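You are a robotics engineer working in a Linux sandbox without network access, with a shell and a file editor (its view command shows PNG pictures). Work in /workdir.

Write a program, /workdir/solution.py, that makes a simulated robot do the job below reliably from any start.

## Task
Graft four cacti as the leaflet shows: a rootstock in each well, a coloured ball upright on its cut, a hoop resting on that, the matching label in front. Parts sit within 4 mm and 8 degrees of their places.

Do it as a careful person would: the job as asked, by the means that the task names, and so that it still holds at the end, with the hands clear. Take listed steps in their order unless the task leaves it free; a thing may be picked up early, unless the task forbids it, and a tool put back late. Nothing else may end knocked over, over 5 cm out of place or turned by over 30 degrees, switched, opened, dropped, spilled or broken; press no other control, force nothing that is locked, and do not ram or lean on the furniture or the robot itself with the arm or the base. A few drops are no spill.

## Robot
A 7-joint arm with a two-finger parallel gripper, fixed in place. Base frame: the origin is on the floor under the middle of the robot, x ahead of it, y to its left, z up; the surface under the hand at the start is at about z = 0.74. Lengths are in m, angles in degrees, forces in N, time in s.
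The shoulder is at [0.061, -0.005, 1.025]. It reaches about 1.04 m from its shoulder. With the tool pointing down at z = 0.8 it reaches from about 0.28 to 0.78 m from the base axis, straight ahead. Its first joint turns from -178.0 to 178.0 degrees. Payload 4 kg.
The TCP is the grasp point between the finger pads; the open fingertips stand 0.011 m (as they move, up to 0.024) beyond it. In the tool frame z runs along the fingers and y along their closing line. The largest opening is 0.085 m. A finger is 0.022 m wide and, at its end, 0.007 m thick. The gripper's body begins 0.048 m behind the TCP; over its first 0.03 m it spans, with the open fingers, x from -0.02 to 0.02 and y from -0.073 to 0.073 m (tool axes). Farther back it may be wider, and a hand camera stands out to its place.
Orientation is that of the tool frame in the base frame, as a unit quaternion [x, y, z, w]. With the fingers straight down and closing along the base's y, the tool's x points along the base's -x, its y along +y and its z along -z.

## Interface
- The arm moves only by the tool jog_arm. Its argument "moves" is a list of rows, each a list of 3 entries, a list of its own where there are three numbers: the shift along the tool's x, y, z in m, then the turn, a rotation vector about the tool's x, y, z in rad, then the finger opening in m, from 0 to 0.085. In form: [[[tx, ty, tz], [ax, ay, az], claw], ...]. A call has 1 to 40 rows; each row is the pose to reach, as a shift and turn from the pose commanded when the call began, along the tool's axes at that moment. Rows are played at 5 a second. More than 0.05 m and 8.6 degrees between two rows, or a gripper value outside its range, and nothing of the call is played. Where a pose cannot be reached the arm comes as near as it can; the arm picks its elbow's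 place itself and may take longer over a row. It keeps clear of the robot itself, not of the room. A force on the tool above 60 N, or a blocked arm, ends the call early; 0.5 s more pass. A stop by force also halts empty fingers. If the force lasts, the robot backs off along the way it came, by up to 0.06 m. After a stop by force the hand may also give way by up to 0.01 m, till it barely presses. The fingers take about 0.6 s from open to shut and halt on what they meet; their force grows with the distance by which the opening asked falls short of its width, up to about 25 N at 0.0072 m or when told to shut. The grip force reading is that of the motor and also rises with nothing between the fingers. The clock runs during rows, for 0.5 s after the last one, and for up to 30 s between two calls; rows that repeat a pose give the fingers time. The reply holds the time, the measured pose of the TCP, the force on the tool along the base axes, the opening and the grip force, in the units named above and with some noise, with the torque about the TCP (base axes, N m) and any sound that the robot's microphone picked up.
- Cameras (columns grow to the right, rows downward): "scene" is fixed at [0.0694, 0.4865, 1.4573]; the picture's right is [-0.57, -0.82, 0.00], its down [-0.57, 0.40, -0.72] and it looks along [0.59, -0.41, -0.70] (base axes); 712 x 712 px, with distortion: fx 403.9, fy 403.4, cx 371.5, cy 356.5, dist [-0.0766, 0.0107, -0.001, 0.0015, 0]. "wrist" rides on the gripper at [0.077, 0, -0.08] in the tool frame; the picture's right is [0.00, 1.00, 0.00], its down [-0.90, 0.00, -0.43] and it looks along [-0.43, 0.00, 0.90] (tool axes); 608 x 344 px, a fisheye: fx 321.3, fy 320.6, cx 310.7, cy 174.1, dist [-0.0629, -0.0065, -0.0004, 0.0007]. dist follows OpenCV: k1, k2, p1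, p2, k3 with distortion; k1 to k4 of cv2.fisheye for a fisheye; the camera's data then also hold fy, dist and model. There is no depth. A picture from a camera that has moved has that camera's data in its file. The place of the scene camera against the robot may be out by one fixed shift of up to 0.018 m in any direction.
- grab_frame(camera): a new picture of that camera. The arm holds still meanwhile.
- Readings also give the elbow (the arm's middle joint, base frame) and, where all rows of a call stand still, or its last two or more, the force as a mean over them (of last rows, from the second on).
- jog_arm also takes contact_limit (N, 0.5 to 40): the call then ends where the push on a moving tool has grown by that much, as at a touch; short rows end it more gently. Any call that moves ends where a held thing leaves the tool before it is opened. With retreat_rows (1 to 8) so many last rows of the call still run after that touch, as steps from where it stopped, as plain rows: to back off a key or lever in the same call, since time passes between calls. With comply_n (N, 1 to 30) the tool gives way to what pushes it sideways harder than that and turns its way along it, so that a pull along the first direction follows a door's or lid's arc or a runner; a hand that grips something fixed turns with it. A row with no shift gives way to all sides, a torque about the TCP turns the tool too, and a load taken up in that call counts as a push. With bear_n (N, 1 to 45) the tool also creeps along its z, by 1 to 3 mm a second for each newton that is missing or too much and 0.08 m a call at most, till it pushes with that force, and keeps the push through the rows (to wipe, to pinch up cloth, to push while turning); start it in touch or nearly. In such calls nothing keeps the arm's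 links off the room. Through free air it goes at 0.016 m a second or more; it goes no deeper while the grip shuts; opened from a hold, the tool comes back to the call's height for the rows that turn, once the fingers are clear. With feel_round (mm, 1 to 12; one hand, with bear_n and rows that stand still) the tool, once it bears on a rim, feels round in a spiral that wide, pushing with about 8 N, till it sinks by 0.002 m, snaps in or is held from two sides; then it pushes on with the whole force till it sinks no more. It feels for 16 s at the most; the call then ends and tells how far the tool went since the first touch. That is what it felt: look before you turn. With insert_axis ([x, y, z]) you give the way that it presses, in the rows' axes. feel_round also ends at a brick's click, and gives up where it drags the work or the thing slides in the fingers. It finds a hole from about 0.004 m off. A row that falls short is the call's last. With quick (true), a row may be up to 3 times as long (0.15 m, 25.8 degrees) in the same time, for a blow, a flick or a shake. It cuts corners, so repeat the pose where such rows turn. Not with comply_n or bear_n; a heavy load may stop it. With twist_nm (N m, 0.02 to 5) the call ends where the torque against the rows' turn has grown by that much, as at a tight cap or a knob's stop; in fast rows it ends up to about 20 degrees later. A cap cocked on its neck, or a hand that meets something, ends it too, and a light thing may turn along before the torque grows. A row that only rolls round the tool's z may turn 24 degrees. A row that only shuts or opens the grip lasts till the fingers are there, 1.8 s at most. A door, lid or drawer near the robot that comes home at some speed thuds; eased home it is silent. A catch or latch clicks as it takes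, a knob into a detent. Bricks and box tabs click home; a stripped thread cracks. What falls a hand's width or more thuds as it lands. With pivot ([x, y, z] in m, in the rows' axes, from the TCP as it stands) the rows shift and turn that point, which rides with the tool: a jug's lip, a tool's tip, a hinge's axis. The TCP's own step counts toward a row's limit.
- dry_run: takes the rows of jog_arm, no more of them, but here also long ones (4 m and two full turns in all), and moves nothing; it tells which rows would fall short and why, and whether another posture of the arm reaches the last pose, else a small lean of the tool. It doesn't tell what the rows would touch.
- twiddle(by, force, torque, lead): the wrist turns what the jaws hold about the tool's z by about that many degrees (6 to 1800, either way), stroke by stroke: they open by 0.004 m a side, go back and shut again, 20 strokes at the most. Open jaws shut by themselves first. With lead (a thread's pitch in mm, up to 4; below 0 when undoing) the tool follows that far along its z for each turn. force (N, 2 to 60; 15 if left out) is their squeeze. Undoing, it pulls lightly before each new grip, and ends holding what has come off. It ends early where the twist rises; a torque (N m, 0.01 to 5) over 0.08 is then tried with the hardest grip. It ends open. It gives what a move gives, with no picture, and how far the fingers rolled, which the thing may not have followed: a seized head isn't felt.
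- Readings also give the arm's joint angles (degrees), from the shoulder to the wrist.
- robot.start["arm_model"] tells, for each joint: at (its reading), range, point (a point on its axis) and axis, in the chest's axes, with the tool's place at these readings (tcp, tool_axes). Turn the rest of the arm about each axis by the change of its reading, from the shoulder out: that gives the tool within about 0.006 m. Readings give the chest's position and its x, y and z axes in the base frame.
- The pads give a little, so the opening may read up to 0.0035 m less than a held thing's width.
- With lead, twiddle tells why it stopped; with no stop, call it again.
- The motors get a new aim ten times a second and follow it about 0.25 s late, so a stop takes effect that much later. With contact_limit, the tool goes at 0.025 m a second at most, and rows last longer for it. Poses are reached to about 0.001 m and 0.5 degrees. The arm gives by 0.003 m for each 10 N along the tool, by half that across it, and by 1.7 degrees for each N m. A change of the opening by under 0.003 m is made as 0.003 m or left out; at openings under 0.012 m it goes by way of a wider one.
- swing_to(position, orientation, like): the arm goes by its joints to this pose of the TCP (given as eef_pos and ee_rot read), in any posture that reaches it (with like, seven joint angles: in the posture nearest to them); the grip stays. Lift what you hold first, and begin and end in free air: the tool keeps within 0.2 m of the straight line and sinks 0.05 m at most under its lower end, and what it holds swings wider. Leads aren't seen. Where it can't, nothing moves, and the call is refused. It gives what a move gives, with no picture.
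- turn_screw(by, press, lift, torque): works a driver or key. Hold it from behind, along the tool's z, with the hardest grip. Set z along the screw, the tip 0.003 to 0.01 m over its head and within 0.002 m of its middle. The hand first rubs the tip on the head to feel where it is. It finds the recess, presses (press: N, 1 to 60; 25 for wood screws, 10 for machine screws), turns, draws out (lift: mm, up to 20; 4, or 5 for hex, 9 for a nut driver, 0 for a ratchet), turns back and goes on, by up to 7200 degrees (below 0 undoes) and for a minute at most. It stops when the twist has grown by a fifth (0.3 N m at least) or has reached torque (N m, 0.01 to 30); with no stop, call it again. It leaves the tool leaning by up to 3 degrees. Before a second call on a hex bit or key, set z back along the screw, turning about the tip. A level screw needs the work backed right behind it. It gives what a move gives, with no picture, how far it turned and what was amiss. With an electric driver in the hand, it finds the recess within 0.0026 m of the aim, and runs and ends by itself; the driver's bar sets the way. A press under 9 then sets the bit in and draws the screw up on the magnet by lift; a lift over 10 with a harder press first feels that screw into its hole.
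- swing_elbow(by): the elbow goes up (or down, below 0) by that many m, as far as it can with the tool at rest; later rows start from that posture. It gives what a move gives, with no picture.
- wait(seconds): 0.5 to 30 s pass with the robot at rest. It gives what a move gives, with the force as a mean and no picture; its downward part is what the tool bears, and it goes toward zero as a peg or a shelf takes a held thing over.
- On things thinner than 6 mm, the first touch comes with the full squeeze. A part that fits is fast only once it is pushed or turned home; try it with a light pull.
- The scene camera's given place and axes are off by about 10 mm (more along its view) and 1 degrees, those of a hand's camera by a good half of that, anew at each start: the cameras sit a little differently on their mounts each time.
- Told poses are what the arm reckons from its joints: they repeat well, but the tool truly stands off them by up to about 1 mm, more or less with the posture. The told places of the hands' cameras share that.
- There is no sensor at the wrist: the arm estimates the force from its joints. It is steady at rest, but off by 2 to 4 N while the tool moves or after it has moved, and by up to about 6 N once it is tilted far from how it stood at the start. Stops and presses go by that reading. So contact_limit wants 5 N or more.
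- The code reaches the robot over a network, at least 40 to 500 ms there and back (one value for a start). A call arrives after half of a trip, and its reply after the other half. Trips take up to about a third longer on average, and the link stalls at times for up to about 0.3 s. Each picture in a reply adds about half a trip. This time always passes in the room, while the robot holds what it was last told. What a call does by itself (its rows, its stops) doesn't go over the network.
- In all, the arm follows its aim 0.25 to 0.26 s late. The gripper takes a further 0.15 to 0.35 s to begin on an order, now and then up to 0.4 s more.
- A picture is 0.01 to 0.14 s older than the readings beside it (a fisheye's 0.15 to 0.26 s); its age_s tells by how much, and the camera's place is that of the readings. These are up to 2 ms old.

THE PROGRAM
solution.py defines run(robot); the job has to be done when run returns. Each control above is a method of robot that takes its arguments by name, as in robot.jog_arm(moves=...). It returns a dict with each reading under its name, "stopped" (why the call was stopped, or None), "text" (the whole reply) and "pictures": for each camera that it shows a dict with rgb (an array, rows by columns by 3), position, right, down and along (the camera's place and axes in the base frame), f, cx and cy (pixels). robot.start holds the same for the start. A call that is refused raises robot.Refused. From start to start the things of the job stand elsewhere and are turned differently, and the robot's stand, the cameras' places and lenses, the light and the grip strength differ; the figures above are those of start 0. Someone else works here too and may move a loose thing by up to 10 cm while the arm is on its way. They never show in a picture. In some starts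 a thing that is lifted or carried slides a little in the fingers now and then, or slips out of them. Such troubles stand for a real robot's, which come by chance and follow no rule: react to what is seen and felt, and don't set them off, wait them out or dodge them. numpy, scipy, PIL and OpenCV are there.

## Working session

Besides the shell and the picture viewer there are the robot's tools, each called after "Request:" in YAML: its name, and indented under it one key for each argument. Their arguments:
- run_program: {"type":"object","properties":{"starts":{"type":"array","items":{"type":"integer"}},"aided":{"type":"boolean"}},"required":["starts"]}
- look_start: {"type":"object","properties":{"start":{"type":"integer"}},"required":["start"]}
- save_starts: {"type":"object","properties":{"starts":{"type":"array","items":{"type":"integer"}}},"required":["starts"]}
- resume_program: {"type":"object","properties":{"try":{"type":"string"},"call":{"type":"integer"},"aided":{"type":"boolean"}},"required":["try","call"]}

Start 0 reads:
clock: 0.0
eef_pos: [0.4553, -0.1017, 1.0938]
ee_rot: [0.0, 1.0, 0.0, 0.0]
wrist_force: [0.0, 0.0, 0.0]
moment: [0.0, 0.0, 0.0]
opening: 0.0852
grasp_force: 0.0
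joint angles: [7.5, 13.6, 29.3, 83.4, -6.6, 84.7, -158.4]
elbow: [0.162, 0.007, 1.4329]
chest position: [-0.0001, -0.0001, 1.0249]
chest axes: [[1.0, 0.0002, 0.0], [-0.0002, 1.0, 0.0], [0.0, 0.0, 1.0]]
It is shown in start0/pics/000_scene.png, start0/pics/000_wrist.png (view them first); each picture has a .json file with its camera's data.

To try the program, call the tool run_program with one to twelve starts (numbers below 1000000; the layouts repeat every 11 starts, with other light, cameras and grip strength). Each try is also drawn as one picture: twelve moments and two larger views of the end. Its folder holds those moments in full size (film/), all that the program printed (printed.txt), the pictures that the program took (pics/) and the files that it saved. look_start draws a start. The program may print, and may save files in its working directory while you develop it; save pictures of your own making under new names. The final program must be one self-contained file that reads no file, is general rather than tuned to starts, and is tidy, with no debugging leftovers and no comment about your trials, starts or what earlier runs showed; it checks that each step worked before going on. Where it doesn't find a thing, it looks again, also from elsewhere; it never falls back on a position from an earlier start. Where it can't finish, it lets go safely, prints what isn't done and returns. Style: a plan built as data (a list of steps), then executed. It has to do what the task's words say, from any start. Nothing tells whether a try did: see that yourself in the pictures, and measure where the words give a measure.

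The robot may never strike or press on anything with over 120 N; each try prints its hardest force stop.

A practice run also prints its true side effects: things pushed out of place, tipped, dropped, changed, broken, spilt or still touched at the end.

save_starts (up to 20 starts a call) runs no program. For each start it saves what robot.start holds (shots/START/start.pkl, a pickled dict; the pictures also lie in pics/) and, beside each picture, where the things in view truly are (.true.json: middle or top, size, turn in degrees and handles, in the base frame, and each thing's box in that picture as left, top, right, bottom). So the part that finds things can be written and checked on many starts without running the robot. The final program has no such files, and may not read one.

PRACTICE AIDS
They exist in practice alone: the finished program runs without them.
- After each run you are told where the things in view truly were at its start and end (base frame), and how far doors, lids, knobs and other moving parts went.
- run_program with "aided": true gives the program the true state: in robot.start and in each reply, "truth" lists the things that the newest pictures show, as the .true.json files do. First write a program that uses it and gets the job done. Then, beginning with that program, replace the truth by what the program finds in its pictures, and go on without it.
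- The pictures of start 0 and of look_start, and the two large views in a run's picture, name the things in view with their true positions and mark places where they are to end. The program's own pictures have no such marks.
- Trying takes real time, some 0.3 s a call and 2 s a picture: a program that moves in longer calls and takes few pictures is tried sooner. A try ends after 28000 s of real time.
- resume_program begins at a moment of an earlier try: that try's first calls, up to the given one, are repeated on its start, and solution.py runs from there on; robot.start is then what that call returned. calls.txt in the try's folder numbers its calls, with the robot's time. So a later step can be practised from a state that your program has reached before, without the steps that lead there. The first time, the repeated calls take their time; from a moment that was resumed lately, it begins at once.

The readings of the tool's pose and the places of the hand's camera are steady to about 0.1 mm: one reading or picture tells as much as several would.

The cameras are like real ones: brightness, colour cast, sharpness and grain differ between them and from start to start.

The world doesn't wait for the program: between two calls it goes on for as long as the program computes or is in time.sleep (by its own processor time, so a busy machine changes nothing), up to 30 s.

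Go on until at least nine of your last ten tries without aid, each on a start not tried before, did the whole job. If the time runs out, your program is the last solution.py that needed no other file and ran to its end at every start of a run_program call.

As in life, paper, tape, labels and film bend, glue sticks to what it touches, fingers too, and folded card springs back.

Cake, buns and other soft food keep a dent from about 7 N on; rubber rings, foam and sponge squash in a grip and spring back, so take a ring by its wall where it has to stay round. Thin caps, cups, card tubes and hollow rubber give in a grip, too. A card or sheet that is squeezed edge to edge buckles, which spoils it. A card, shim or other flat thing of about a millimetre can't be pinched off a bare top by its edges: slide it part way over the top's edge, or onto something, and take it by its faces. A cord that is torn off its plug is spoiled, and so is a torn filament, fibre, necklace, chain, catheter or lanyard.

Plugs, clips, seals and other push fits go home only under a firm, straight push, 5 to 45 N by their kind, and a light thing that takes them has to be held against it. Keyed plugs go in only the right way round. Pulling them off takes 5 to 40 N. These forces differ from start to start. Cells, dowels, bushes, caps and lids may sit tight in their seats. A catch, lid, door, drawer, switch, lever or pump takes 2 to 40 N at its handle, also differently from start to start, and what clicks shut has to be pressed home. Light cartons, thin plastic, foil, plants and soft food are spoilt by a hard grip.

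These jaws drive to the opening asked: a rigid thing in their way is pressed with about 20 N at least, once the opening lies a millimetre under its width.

```bash
cd /workdir; ls -laR . | head -50; cat start0/pics/*.json; nproc; python3 -c "import cv2, scipy, numpy; print(cv2.__version__, scipy.__version__, numpy.__version__)"
```

```text
.:
total 16
drwxr-xr-x  4 agent agent 4096 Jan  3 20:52 .
drwxr-xr-x 22 root  root  4096 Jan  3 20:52 ..
drwxr-xr-x  2 agent agent 4096 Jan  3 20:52 pics
drwxr-xr-x  3 agent agent 4096 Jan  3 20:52 start0

./pics:
total 8
drwxr-xr-x 2 agent agent 4096 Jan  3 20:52 .
drwxr-xr-x 4 agent agent 4096 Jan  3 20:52 ..

./start0:
total 12
drwxr-xr-x 3 agent agent 4096 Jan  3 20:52 .
drwxr-xr-x 4 agent agent 4096 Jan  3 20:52 ..
drwxr-xr-x 2 agent agent 4096 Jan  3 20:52 pics

./start0/pics:
total 892
drwxr-xr-x 2 agent agent   4096 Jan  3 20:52 .
drwxr-xr-x 3 agent agent   4096 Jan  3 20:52 ..
-rw-r--r-- 1 agent agent    277 Jan  1  1970 000_scene.json
-rw-r--r-- 1 agent agent 599234 Jan  1  1970 000_scene.png
-rw-r--r-- 1 agent agent    271 Jan  1  1970 000_wrist.json
-rw-r--r-- 1 agent agent 290915 Jan  1  1970 000_wrist.png
{"position": [0.0694, 0.4865, 1.4573], "right": [-0.5708, -0.8211, 0.0], "down": [-0.5735, 0.3987, -0.7156], "along": [0.5876, -0.4085, -0.6985], "f": 403.9, "cx": 371.5, "cy": 356.5, "fy": 403.4, "dist": [-0.0766, 0.0107, -0.001, 0.0015, 0], "model": "radial", "age_s": 0.054}{"position": [0.3782, -0.1013, 1.1747], "right": [-0.0002, 1.0, 0.0004], "down": [0.9034, 0.0, 0.4288], "along": [0.4288, 0.0006, -0.9034], "f": 321.3, "cx": 310.7, "cy": 174.1, "fy": 320.6, "dist": [-0.0629, -0.0065, -0.0004, 0.0007], "model": "fisheye", "age_s": 0.176}2
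4.12.0 1.16.1 2.3.5
```

View /workdir/start0/pics/000_scene.png

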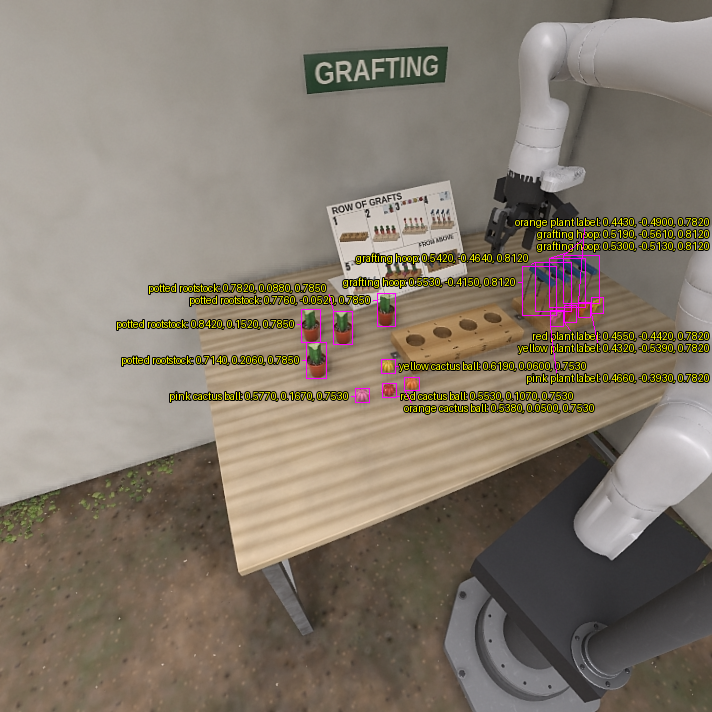

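View /workdir/start0/pics/000_wrist.png

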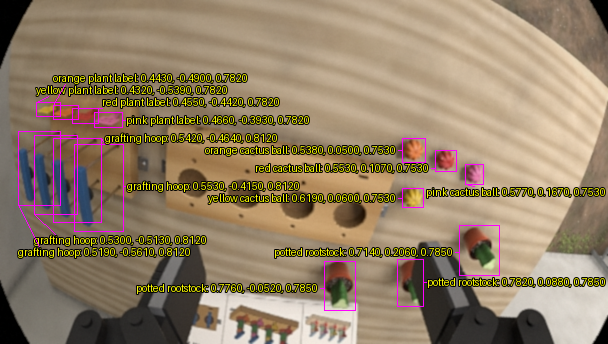

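Request:
save_starts:
  starts: [0,1,2,3,4,5,6,7,8,9,10,11,12,13,14,15,16,17,18,19]

```text
shots/0: start.pkl, pics/000_scene.true.json, pics/000_wrist.true.json
shots/1: start.pkl, pics/000_scene.true.json, pics/000_wrist.true.json
shots/2: start.pkl, pics/000_scene.true.json, pics/000_wrist.true.json
shots/3: start.pkl, pics/000_scene.true.json, pics/000_wrist.true.json
shots/4: start.pkl, pics/000_scene.true.json, pics/000_wrist.true.json
shots/5: start.pkl, pics/000_scene.true.json, pics/000_wrist.true.json
shots/6: start.pkl, pics/000_scene.true.json, pics/000_wrist.true.json
shots/7: start.pkl, pics/000_scene.true.json, pics/000_wrist.true.json
shots/8: start.pkl, pics/000_scene.true.json, pics/000_wrist.true.json
shots/9: start.pkl, pics/000_scene.true.json, pics/000_wrist.true.json
shots/10: start.pkl, pics/000_scene.true.json, pics/000_wrist.true.json
shots/11: start.pkl, pics/000_scene.true.json, pics/000_wrist.true.json
shots/12: start.pkl, pics/000_scene.true.json, pics/000_wrist.true.json
shots/13: start.pkl, pics/000_scene.true.json, pics/000_wrist.true.json
shots/14: start.pkl, pics/000_scene.true.json, pics/000_wrist.true.json
shots/15: start.pkl, pics/000_scene.true.json, pics/000_wrist.true.json
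shots/16: start.pkl, pics/000_scene.true.json, pics/000_wrist.true.json
shots/17: start.pkl, pics/000_scene.true.json, pics/000_wrist.true.json
shots/18: start.pkl, pics/000_scene.true.json, pics/000_wrist.true.json
shots/19: start.pkl, pics/000_scene.true.json, pics/000_wrist.true.json
```

```bash
cd /workdir; ls -R . | head -60
```

```text
.:
pics
shots
start0

./pics:

./shots:
0
1
10
11
12
13
14
15
16
17
18
19
2
3
4
5
6
7
8
9

./shots/0:
pics
start.pkl

./shots/0/pics:
000_scene.json
000_scene.png
000_scene.true.json
000_wrist.json
000_wrist.png
000_wrist.true.json

./shots/1:
pics
start.pkl

./shots/1/pics:
000_scene.json
000_scene.png
000_scene.true.json
000_wrist.json
000_wrist.png
000_wrist.true.json

./shots/10:
pics
start.pkl

./shots/10/pics:
000_scene.json
000_scene.png
```

```bash
cd /workdir; cat shots/0/pics/000_scene.true.json; echo; cat shots/0/pics/000_wrist.true.json | head -c 1500; python3 -c "
import pickle
d=pickle.load(open('shots/0/start.pkl','rb'))
for k,v in d.items():
    if k!='pictures': print(k, v)
for c,p in d['pictures'].items():
    print(c,{k:(v if k!='rgb' else v.shape) for k,v in p.items()})
"
```

```text
{"time_s": 0.0, "things": [{"name": "potted rootstock", "centre": [0.776, -0.052, 0.785], "size": [0.05, 0.05, 0.09], "yaw": -69.0, "tilt": 0, "foot_top_z": [0.74, 0.83], "box": [377, 293, 395, 326]}, {"name": "red cactus ball", "centre": [0.553, 0.107, 0.753], "size": [0.03, 0.03, 0.026], "yaw": -122.0, "tilt": 0, "foot_top_z": [0.74, 0.766], "box": [382, 383, 396, 397]}, {"name": "grafting hoop", "centre": [0.553, -0.415, 0.812], "size": [0.092, 0.022, 0.136], "yaw": -13.0, "tilt": 2, "foot_top_z": [0.744, 0.88], "box": [522, 266, 556, 315]}, {"name": "red plant label", "centre": [0.455, -0.442, 0.782], "size": [0.034, 0.002, 0.064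], "yaw": -103.0, "tilt": 0, "foot_top_z": [0.75, 0.814], "box": [564, 305, 576, 322]}, {"name": "potted rootstock", "centre": [0.714, 0.206, 0.785], "size": [0.05, 0.05, 0.09], "yaw": -80.0, "tilt": 0, "foot_top_z": [0.74, 0.83], "box": [306, 342, 326, 378]}, {"name": "yellow cactus ball", "centre": [0.619, 0.06, 0.753], "size": [0.03, 0.03, 0.026], "yaw": -114.0, "tilt": 0, "foot_top_z": [0.74, 0.766], "box": [381, 359, 395, 373]}, {"name": "grafting hoop", "centre": [0.542, -0.464, 0.812], "size": [0.092, 0.022, 0.136], "yaw": -13.0, "tilt": 2, "foot_top_z": [0.744, 0.88], "box": [535, 262, 571, 311]}, {"name": "yellow plant label", "centre": [0.432, -0.539, 0.782], "size": [0.034, 0.002, 0.064], "yaw": -103.0, "tilt": 0, "foot_top_z": [0.75, 0.814], "box": [591, 297, 603, 313]}, {"name": "potted rootstock", "centre": [0.782, 0.088, 0.785], "size": [0.05, 0.05, 0.09], "yaw": -95.0, "tilt": 0, "foot_top_z": [0.74, 0.83], "box": [333, 311, 352, 344]}, {"name": "pink cactus ball", "centre": [0.577, 0.167, 0.753], "size": [0.03, 0.03, 0.026], "yaw": -79.0, "tilt": 0, "foot_top_z": [0.74, 0.766], "box": [355, 388, 369, 402]}, {"name": "grafting hoop", "centre": [0.53, -0.513, 0.812], "size": [0.092, 0.022, 0.136], "yaw": -13.0, "tilt": 2, "foot_top_z": [0.744, 0.88], "box": [549, 258, 585, 307]}, {"name": "pink plant label", "centre": [0.466, -0.393, 0.782], "size": [0.034, 0.002, 0.064], "yaw": -103.0, "tilt": 0, "foot_top_z": [0.75, 0.814], "box": [550, 310, 563, 326]}, {"name": "potted rootstock", "centre": [0.842, 0.152, 0.785], "size": [0.05, 0.05, 0.09], "yaw": -110.0, "tilt": 0, "foot_top_z": [0.74, 0.83], "box": [301, 309, 320, 342]}, {"name": "orange cactus ball", "centre": [0.538, 0.05, 0.753], "size": [0.03, 0.03, 0.026], "yaw": -127.0, "tilt": 0, "foot_top_z":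 [0.74, 0.766], "box": [404, 377, 419, 390]}, {"name": "grafting hoop", "centre": [0.519, -0.561, 0.812], "size": [0.092, 0.022, 0.136], "yaw": -13.0, "tilt": 2, "foot_top_z": [0.744, 0.88], "box": [563, 255, 599, 303]}, {"name": "orange plant label", "centre": [0.443, -0.49, 0.782], "size": [0.034, 0.002, 0.064], "yaw": -103.0, "tilt": 0, "foot_top_z": [0.75, 0.814], "box": [578, 302, 590, 317]}]}
{"time_s": 0.0, "things": [{"name": "potted rootstock", "centre": [0.776, -0.052, 0.785], "size": [0.05, 0.05, 0.09], "yaw": -69.0, "tilt": 0, "foot_top_z": [0.74, 0.83], "box": [324, 261, 355, 310]}, {"name": "red cactus ball", "centre": [0.553, 0.107, 0.753], "size": [0.03, 0.03, 0.026], "yaw": -122.0, "tilt": 0, "foot_top_z": [0.74, 0.766], "box": [435, 150, 456, 171]}, {"name": "grafting hoop", "centre": [0.553, -0.415, 0.812], "size": [0.092, 0.022, 0.136], "yaw": -13.0, "tilt": 2, "foot_top_z": [0.744, 0.88], "box": [74, 144, 123, 231]}, {"name": "red plant label", "centre": [0.455, -0.442, 0.782], "size": [0.034, 0.002, 0.064], "yaw": -103.0, "tilt": 0, "foot_top_z": [0.75, 0.814], "box": [72, 108, 98, 123]}, {"name": "potted rootstock", "centre": [0.714, 0.206, 0.785], "size": [0.05, 0.05, 0.09], "yaw": -80.0, "tilt": 0, "foot_top_z": [0.74, 0.83], "box": [459, 225, 499, 275]}, {"name": "yellow cactus ball", "centre": [0.619, 0.06, 0.753], "size": [0.03, 0.03, 0.026], "yaw": -114.0, "tilt": 0, "foot_top_z": [0.74, 0.766], "box": [402, 188, 423, 207]}, {"name": "grafting hoop", "centre": [0.542, -0.464, 0.812], "size": [0.092, 0.022, 0.136], "yaw": -13.0, "tilt": 2, "foot_top_z": [0.744, 0.88], "box": [53, 138, 101, 222]}, {"name": "yellow plant label", "centre": [0.432, -0.539, 0.782], "size": [0.034, 0.002, 0.064], "yaw": -103.0, "tilt": 0, "foot_top_z": [0.75, 0.814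], "box": [36, 102, 60, 116]}, {"name": "potted rootstock", "centre": [0.782, 0.088, 0.785], "size": [stopped None
text clock: 0.0
eef_pos: [0.4553, -0.1017, 1.0938]
ee_rot: [0.0, 1.0, 0.0, 0.0]
wrist_force: [0.0, 0.0, 0.0]
moment: [0.0, 0.0, 0.0]
opening: 0.0852
grasp_force: 0.0
joint angles: [7.5, 13.6, 29.3, 83.4, -6.6, 84.7, -158.4]
elbow: [0.162, 0.007, 1.4329]
chest position: [-0.0001, -0.0001, 1.0249]
chest axes: [[1.0, 0.0002, 0.0], [-0.0002, 1.0, 0.0], [0.0, 0.0, 1.0]]
clock 0.0
eef_pos [0.4553, -0.1017, 1.0938]
ee_rot [0.0, 1.0, 0.0, 0.0]
wrist_force [0.0, 0.0, 0.0]
moment [0.0, 0.0, 0.0]
opening 0.0852
grasp_force 0.0
joint angles [7.5, 13.6, 29.3, 83.4, -6.6, 84.7, -158.4]
elbow [0.162, 0.007, 1.4329]
chest position [-0.0001, -0.0001, 1.0249]
chest axes [[1.0, 0.0002, 0.0], [-0.0002, 1.0, 0.0], [0.0, 0.0, 1.0]]
arm_model {'at': [7.55, 13.62, 29.26, 83.39, -6.64, 84.75, -158.41], 'range': [[-175.0, 175.0], [-126.0, 126.0], [-175.0, 175.0], [2.0, 145.0], [-175.0, 175.0], [-117.0, 117.0], [-175.0, 175.0]], 'point': [[0.06, 0.0, -0.1284], [0.0607, -0.0053, 0.0], [0.1107, -0.0051, 0.2045], [0.1621, 0.0073, 0.4082], [0.3573, -0.0633, 0.3882], [0.4554, -0.102, 0.3784], [0.4553, -0.1018, 0.211]], 'axis': [[0.0, 0.0, 1.0], [-0.1314, 0.9913, 0.0], [-0.2335, -0.0309, -0.9719], [0.3563, 0.9273, -0.1151], [-0.9256, 0.3671, 0.0923], [0.3686, 0.9296, 0.0], [0.0007, -0.0002, 1.0]], 'slides': [False, False, False, False, False, False, False], 'tcp': [0.4552, -0.1018, 0.0689], 'tool_axes': [[-1.0, 0.0008, 0.0007], [0.0008, 1.0, 0.0002], [-0.0007, 0.0002, -1.0]]}
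scene {'position': array([0.0694, 0.4865, 1.4573]), 'right': array([-0.5708, -0.8211,  0.    ]), 'down': array([-0.5735,  0.3987, -0.7156]), 'along': array([ 0.5876, -0.4085, -0.6985]), 'f': 403.9, 'cx': 371.5, 'cy': 356.5, 'fy': 403.4, 'dist': array([-0.0766,  0.0107, -0.001 ,  0.0015,  0.    ]), 'model': 'radial', 'age_s': 0.054, 'rgb': (712, 712, 3)}
wrist {'position': array([ 0.3782, -0.1013,  1.1747]), 'right': array([-2.e-04,  1.e+00,  4.e-04]), 'down': array([0.9034, 0.    , 0.4288]), 'along': array([ 4.288e-01,  6.000e-04, -9.034e-01]), 'f': 321.3, 'cx': 310.7, 'cy': 174.1, 'fy': 320.6, 'dist': array([-0.0629, -0.0065, -0.0004,  0.0007]), 'model': 'fisheye', 'age_s': 0.176, 'rgb': (344, 608, 3)}
```

View /workdir/shots/0/pics/000_scene.png

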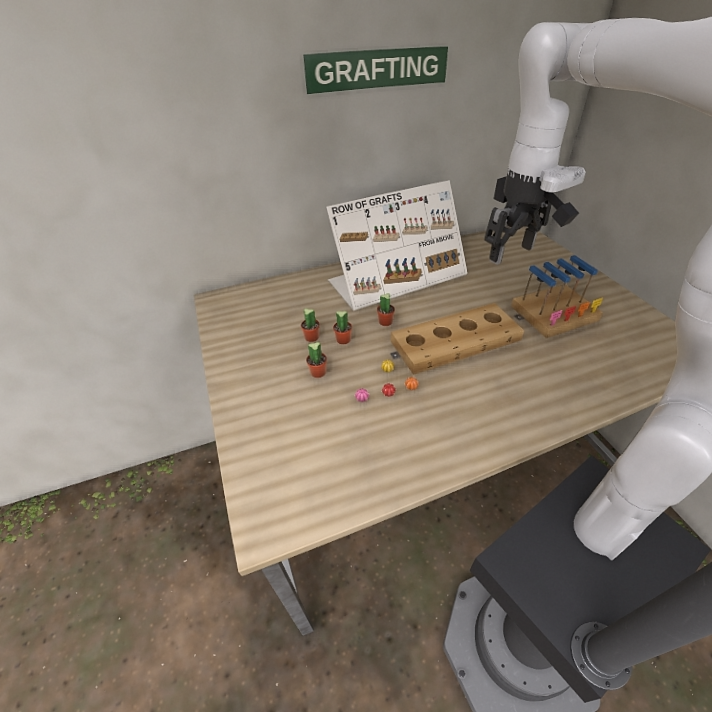

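```bash
cd /workdir; mkdir -p v; python3 -c "
import cv2, numpy as np
im=cv2.imread('shots/0/pics/000_scene.png')
c=im[160:420,280:630]
cv2.imwrite('v/z0.png',cv2.resize(c,None,fx=4,fy=4,interpolation=cv2.INTER_CUBIC))
ims=[cv2.resize(cv2.imread(f'shots/{i}/pics/000_scene.png'),(500,500),interpolation=cv2.INTER_AREA) for i in range(12)]
cv2.imwrite('v/all.png',np.vstack([np.hstack(ims[i*4:i*4+4]) for i in range(3)]))
ims=[cv2.imread(f'shots/{i}/pics/000_wrist.png') for i in range(12)]
print([i.shape for i in ims])
ims=[cv2.resize(i,(608,344)) for i in ims]
cv2.imwrite('v/allw.png',np.vstack([np.hstack(ims[i*3:i*3+3]) for i in range(4)]))
"
python3 -c "
import pickle,json
for s in range(20):
    d=pickle.load(open(f'shots/{s}/start.pkl','rb'))
    print(s,d['eef_pos'],d['ee_rot'],d['joint angles'],d['chest position'])
    for c,p in d['pictures'].items():
        print('   ',c,p['position'],p['along'],p['f'],p['cx'],p['cy'],p['dist'],p['rgb'].shape)
"
```

```text
[(344, 608, 3), (344, 608, 3), (344, 608, 3), (344, 608, 3), (344, 608, 3), (344, 608, 3), (344, 608, 3), (344, 608, 3), (344, 608, 3), (344, 608, 3), (344, 608, 3), (344, 608, 3)]
0 [0.4553, -0.1017, 1.0938] [0.0, 1.0, 0.0, 0.0] [7.5, 13.6, 29.3, 83.4, -6.6, 84.7, -158.4] [-0.0001, -0.0001, 1.0249]
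    scene [0.0694 0.4865 1.4573] [ 0.5876 -0.4085 -0.6985] 403.9 371.5 356.5 [-0.0766  0.0107 -0.001   0.0015  0.    ] (712, 712, 3)
    wrist [ 0.3782 -0.1013  1.1747] [ 4.288e-01  6.000e-04 -9.034e-01] 321.3 310.7 174.1 [-0.0629 -0.0065 -0.0004  0.0007] (344, 608, 3)
1 [0.2089, -0.3932, 1.0882] [0.0, 1.0, 0.0, 0.0] [-68.8, 14.8, 0.9, 81.4, -0.3, 83.8, -110.3] [0.0003, -0.0001, 1.0247]
    scene [0.4    0.4731 1.3011] [-2.000e-04 -8.118e-01 -5.839e-01] 361.7 371.5 356.5 [-0.0766  0.0107 -0.001   0.0015  0.    ] (712, 712, 3)
    wrist [ 0.1315 -0.3928  1.1692] [ 4.300e-01  5.000e-04 -9.028e-01] 321.3 310.7 174.1 [-0.0629 -0.0065 -0.0004  0.0007] (344, 608, 3)
2 [0.0298, -0.3753, 1.0731] [0.0, 1.0, 0.0, 0.0] [-94.9, 9.2, -0.1, 91.4, 0.0, 79.4, -85.3] [0.0, 0.0, 1.025]
    scene [ 0.3967 -0.636   1.4505] [-0.1011  0.4222 -0.9009] 366.8 371.5 356.5 [-0.0766  0.0107 -0.001   0.0015  0.    ] (712, 712, 3)
    wrist [-0.0477 -0.3747  1.1542] [ 0.4298 -0.0019 -0.9029] 321.3 310.7 174.1 [-0.0629 -0.0065 -0.0004  0.0007] (344, 608, 3)
3 [0.4238, 0.1777, 1.0402] [0.0, 1.0, 0.0, 0.0] [-1.3, 17.6, -36.6, 90.4, 10.7, 75.6, 143.3] [-0.0001, -0.0, 1.0247]
    scene [ 0.2233 -0.4826  1.4524] [ 0.1     0.5255 -0.8449] 330.8 371.5 356.5 [-0.0766  0.0107 -0.001   0.0015  0.    ] (712, 712, 3)
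    wrist [0.3464 0.1781 1.1213] [ 0.4297 -0.002  -0.903 ] 321.3 310.7 174.1 [-0.0629 -0.0065 -0.0004  0.0007] (344, 608, 3)
4 [0.328, 0.3219, 1.0913] [0.001, 1.0, 0.0, 0.0] [46.9, 14.8, -4.3, 81.0, 1.1, 84.3, 128.8] [-0.0001, 0.0001, 1.0248]
    scene [ 0.409  -0.4805  1.4552] [ 0.2715  0.5911 -0.7596] 328.6 371.5 356.5 [-0.0766  0.0107 -0.001   0.0015  0.    ] (712, 712, 3)
    wrist [0.2509 0.3224 1.1721] [ 4.292e-01 -3.000e-04 -9.033e-01] 321.3 310.7 174.1 [-0.0629 -0.0065 -0.0004  0.0007] (344, 608, 3)
5 [0.2234, -0.3868, 1.0997] [0.0, 1.0, 0.0, 0.0] [-50.6, 14.8, 22.8, 80.1, -5.7, 86.2, -107.0] [-0.0, -0.0002, 1.0247]
    scene [0.4053 0.4752 1.2992] [ 0.1602 -0.7514 -0.6401] 382.6 371.5 356.5 [-0.0766  0.0107 -0.001   0.0015  0.    ] (712, 712, 3)
    wrist [ 0.1459 -0.3864  1.1807] [ 0.4297 -0.0013 -0.9029] 321.3 310.7 174.1 [-0.0629 -0.0065 -0.0004  0.0007] (344, 608, 3)
6 [0.2599, -0.2721, 1.1107] [0.0, 1.0, 0.0, 0.0] [-52.0, 3.2, 2.0, 91.2, -0.1, 85.5, -125.9] [0.0001, -0.0002, 1.0248]
    scene [0.2322 0.4763 1.3007] [ 0.3668 -0.7167 -0.5931] 368.0 371.5 356.5 [-0.0766  0.0107 -0.001   0.0015  0.    ] (712, 712, 3)
    wrist [ 0.1826 -0.2717  1.192 ] [ 0.4301  0.001  -0.9028] 321.3 310.7 174.1 [-0.0629 -0.0065 -0.0004  0.0007] (344, 608, 3)
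7 [0.2761, -0.2563, 1.1154] [0.0, 1.0, 0.0, 0.0] [-48.1, 2.8, 2.1, 90.8, -0.1, 86.3, -129.8] [-0.0, -0.0002, 1.0247]
    scene [0.2329 0.4821 1.4558] [ 0.391  -0.5402 -0.7452] 372.2 371.5 356.5 [-0.0766  0.0107 -0.001   0.0015  0.    ] (712, 712, 3)
    wrist [ 0.1987 -0.2556  1.1965] [ 4.306e-01  7.000e-04 -9.026e-01] 321.3 310.7 174.1 [-0.0629 -0.0065 -0.0004  0.0007] (344, 608, 3)
8 [0.3332, -0.3168, 1.0222] [0.0, 1.0, 0.0, 0.0] [-49.6, 16.5, -0.3, 91.4, 0.1, 72.1, -130.6] [0.0, 0.0001, 1.0247]
    scene [0.4142 0.6293 1.4587] [ 0.429  -0.6238 -0.6533] 343.5 371.5 356.5 [-0.0766  0.0107 -0.001   0.0015  0.    ] (712, 712, 3)
    wrist [ 0.2561 -0.3164  1.1033] [ 4.303e-01 -4.000e-04 -9.027e-01] 321.3 310.7 174.1 [-0.0629 -0.0065 -0.0004  0.0007] (344, 608, 3)
9 [0.4311, -0.1599, 1.0535] [-0.001, 1.0, 0.0, 0.0] [14.9, 16.9, 51.5, 90.9, -13.4, 78.8, -141.8] [0.0, -0.0, 1.0248]
    scene [0.4135 0.6252 1.4631] [ 0.4076 -0.7482 -0.5235] 341.8 371.5 356.5 [-0.0766  0.0107 -0.001   0.0015  0.    ] (712, 712, 3)
    wrist [ 0.3542 -0.1599  1.1347] [ 4.302e-01 -2.000e-04 -9.027e-01] 321.3 310.7 174.1 [-0.0629 -0.0065 -0.0004  0.0007] (344, 608, 3)
10 [0.3442, -0.3048, 1.0641] [0.0, 1.0, 0.0, 0.0] [-47.0, 14.8, 0.2, 85.8, -0.1, 79.4, -132.7] [-0.0, -0.0002, 1.0246]
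    scene [0.4028 0.4746 1.2994] [ 0.0844 -0.7668 -0.6363] 387.5 371.5 356.5 [-0.0766  0.0107 -0.001   0.0015  0.    ] (712, 712, 3)
    wrist [ 0.267  -0.3043  1.145 ] [ 0.4307  0.0016 -0.9025] 321.3 310.7 174.1 [-0.0629 -0.0065 -0.0004  0.0007] (344, 608, 3)
11 [0.4179, -0.1918, 1.1145] [0.0, 1.0, 0.0, 0.0] [-11.3, 12.7, 22.5, 80.0, -4.8, 88.2, -146.5] [-0.0001, -0.0, 1.0249]
    scene [0.4121 0.4758 1.3013] [ 0.3665 -0.7305 -0.5763] 403.5 371.5 356.5 [-0.0766  0.0107 -0.001   0.0015  0.    ] (712, 712, 3)
    wrist [ 0.3408 -0.1914  1.1958] [ 4.315e-01 -1.000e-04 -9.021e-01] 321.3 310.7 174.1 [-0.0629 -0.0065 -0.0004  0.0007] (344, 608, 3)
12 [0.45, -0.3045, 1.0325] [0.0, 1.0, 0.0, 0.0] [-24.3, 26.8, 22.7, 75.4, -10.2, 79.7, -133.4] [-0.0001, -0.0001, 1.0248]
    scene [0.4024 0.6229 1.4615] [ 0.0732 -0.8178 -0.5708] 342.4 371.5 356.5 [-0.0766  0.0107 -0.001   0.0015  0.    ] (712, 712, 3)
    wrist [ 0.3727 -0.304   1.1134] [ 4.306e-01 -5.000e-04 -9.025e-01] 321.3 310.7 174.1 [-0.0629 -0.0065 -0.0004  0.0007] (344, 608, 3)
13 [0.3051, -0.3443, 1.0922] [0.0, 1.0, 0.0, 0.0] [-51.3, 15.0, 4.7, 80.4, -1.2, 84.6, -124.1] [-0.0, -0.0001, 1.0248]
    scene [ 0.2289 -0.6447  1.449 ] [ 0.2697  0.1605 -0.9495] 373.7 371.5 356.5 [-0.0766  0.0107 -0.001   0.0015  0.    ] (712, 712, 3)
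    wrist [ 0.2277 -0.3439  1.1728] [ 0.4304 -0.0015 -0.9026] 321.3 310.7 174.1 [-0.0629 -0.0065 -0.0004  0.0007] (344, 608, 3)
14 [0.4849, 0.2458, 1.034] [0.0, 1.0, 0.0, 0.001] [15.9, 27.6, -23.1, 74.9, 10.7, 79.5, 141.4] [-0.0002, 0.0, 1.0248]
    scene [ 0.2317 -0.484   1.4538] [ 0.3515  0.481  -0.8032] 405.6 371.5 356.5 [-0.0766  0.0107 -0.001   0.0015  0.    ] (712, 712, 3)
    wrist [0.4073 0.2461 1.1147] [ 0.4313  0.0026 -0.9022] 321.3 310.7 174.1 [-0.0629 -0.0065 -0.0004  0.0007] (344, 608, 3)
15 [0.4655, 0.2804, 1.0394] [0.0, 1.0, 0.0, 0.0] [25.8, 26.7, -14.4, 73.8, 6.5, 80.2, 140.2] [-0.0001, 0.0001, 1.0247]
    scene [ 0.4094 -0.6277  1.2978] [ 0.2847  0.6743 -0.6814] 343.0 371.5 356.5 [-0.0766  0.0107 -0.001   0.0015  0.    ] (712, 712, 3)
    wrist [0.3883 0.2807 1.1204] [ 0.4299 -0.0014 -0.9029] 321.3 310.7 174.1 [-0.0629 -0.0065 -0.0004  0.0007] (344, 608, 3)
16 [0.4563, -0.0573, 1.098] [0.0, 1.0, 0.0, 0.0] [12.0, 12.2, 26.3, 84.0, -5.4, 85.1, -165.8] [-0.0, -0.0001, 1.0248]
    scene [0.0665 0.6279 1.4622] [ 0.4976 -0.6704 -0.5505] 327.4 371.5 356.5 [-0.0766  0.0107 -0.001   0.0015  0.    ] (712, 712, 3)
    wrist [ 0.379  -0.0569  1.179 ] [ 0.4291  0.0027 -0.9032] 321.3 310.7 174.1 [-0.0629 -0.0065 -0.0004  0.0007] (344, 608, 3)
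17 [0.4868, -0.0339, 1.095] [0.0, 1.0, 0.0, 0.0] [127.4, -42.4, 84.0, 80.4, 43.1, 101.1, 144.8] [0.0, 0.0001, 1.0247]
    scene [0.2382 0.4798 1.3016] [ 0.5514 -0.6128 -0.566 ] 394.5 371.5 356.5 [-0.0766  0.0107 -0.001   0.0015  0.    ] (712, 712, 3)
    wrist [ 0.4093 -0.0335  1.1761] [ 4.326e-01 -2.000e-04 -9.015e-01] 321.3 310.7 174.1 [-0.0629 -0.0065 -0.0004  0.0007] (344, 608, 3)
18 [0.4593, -0.0607, 1.0409] [0.001, 1.0, 0.0, 0.001] [-140.0, -41.2, -85.2, 90.0, -41.1, 93.1, -126.4] [-0.0, -0.0001, 1.0248]
    scene [0.404  0.4825 1.4526] [ 0.1236 -0.5274 -0.8406] 379.8 371.5 356.5 [-0.0766  0.0107 -0.001   0.0015  0.    ] (712, 712, 3)
    wrist [ 0.3818 -0.06    1.122 ] [ 4.312e-01 -6.000e-04 -9.023e-01] 321.3 310.7 174.1 [-0.0629 -0.0065 -0.0004  0.0007] (344, 608, 3)
19 [0.4204, -0.0804, 1.0876] [0.0, 1.0, 0.0, 0.0] [17.7, 8.3, 36.0, 91.2, -4.9, 82.1, -161.3] [0.0001, -0.0, 1.0248]
    scene [ 0.3995 -0.6323  1.4524] [-0.0128  0.5339 -0.8454] 353.8 371.5 356.5 [-0.0766  0.0107 -0.001   0.0015  0.    ] (712, 712, 3)
    wrist [ 0.3431 -0.0801  1.1685] [ 4.318e-01 -7.000e-04 -9.020e-01] 321.3 310.7 174.1 [-0.0629 -0.0065 -0.0004  0.0007] (344, 608, 3)
```

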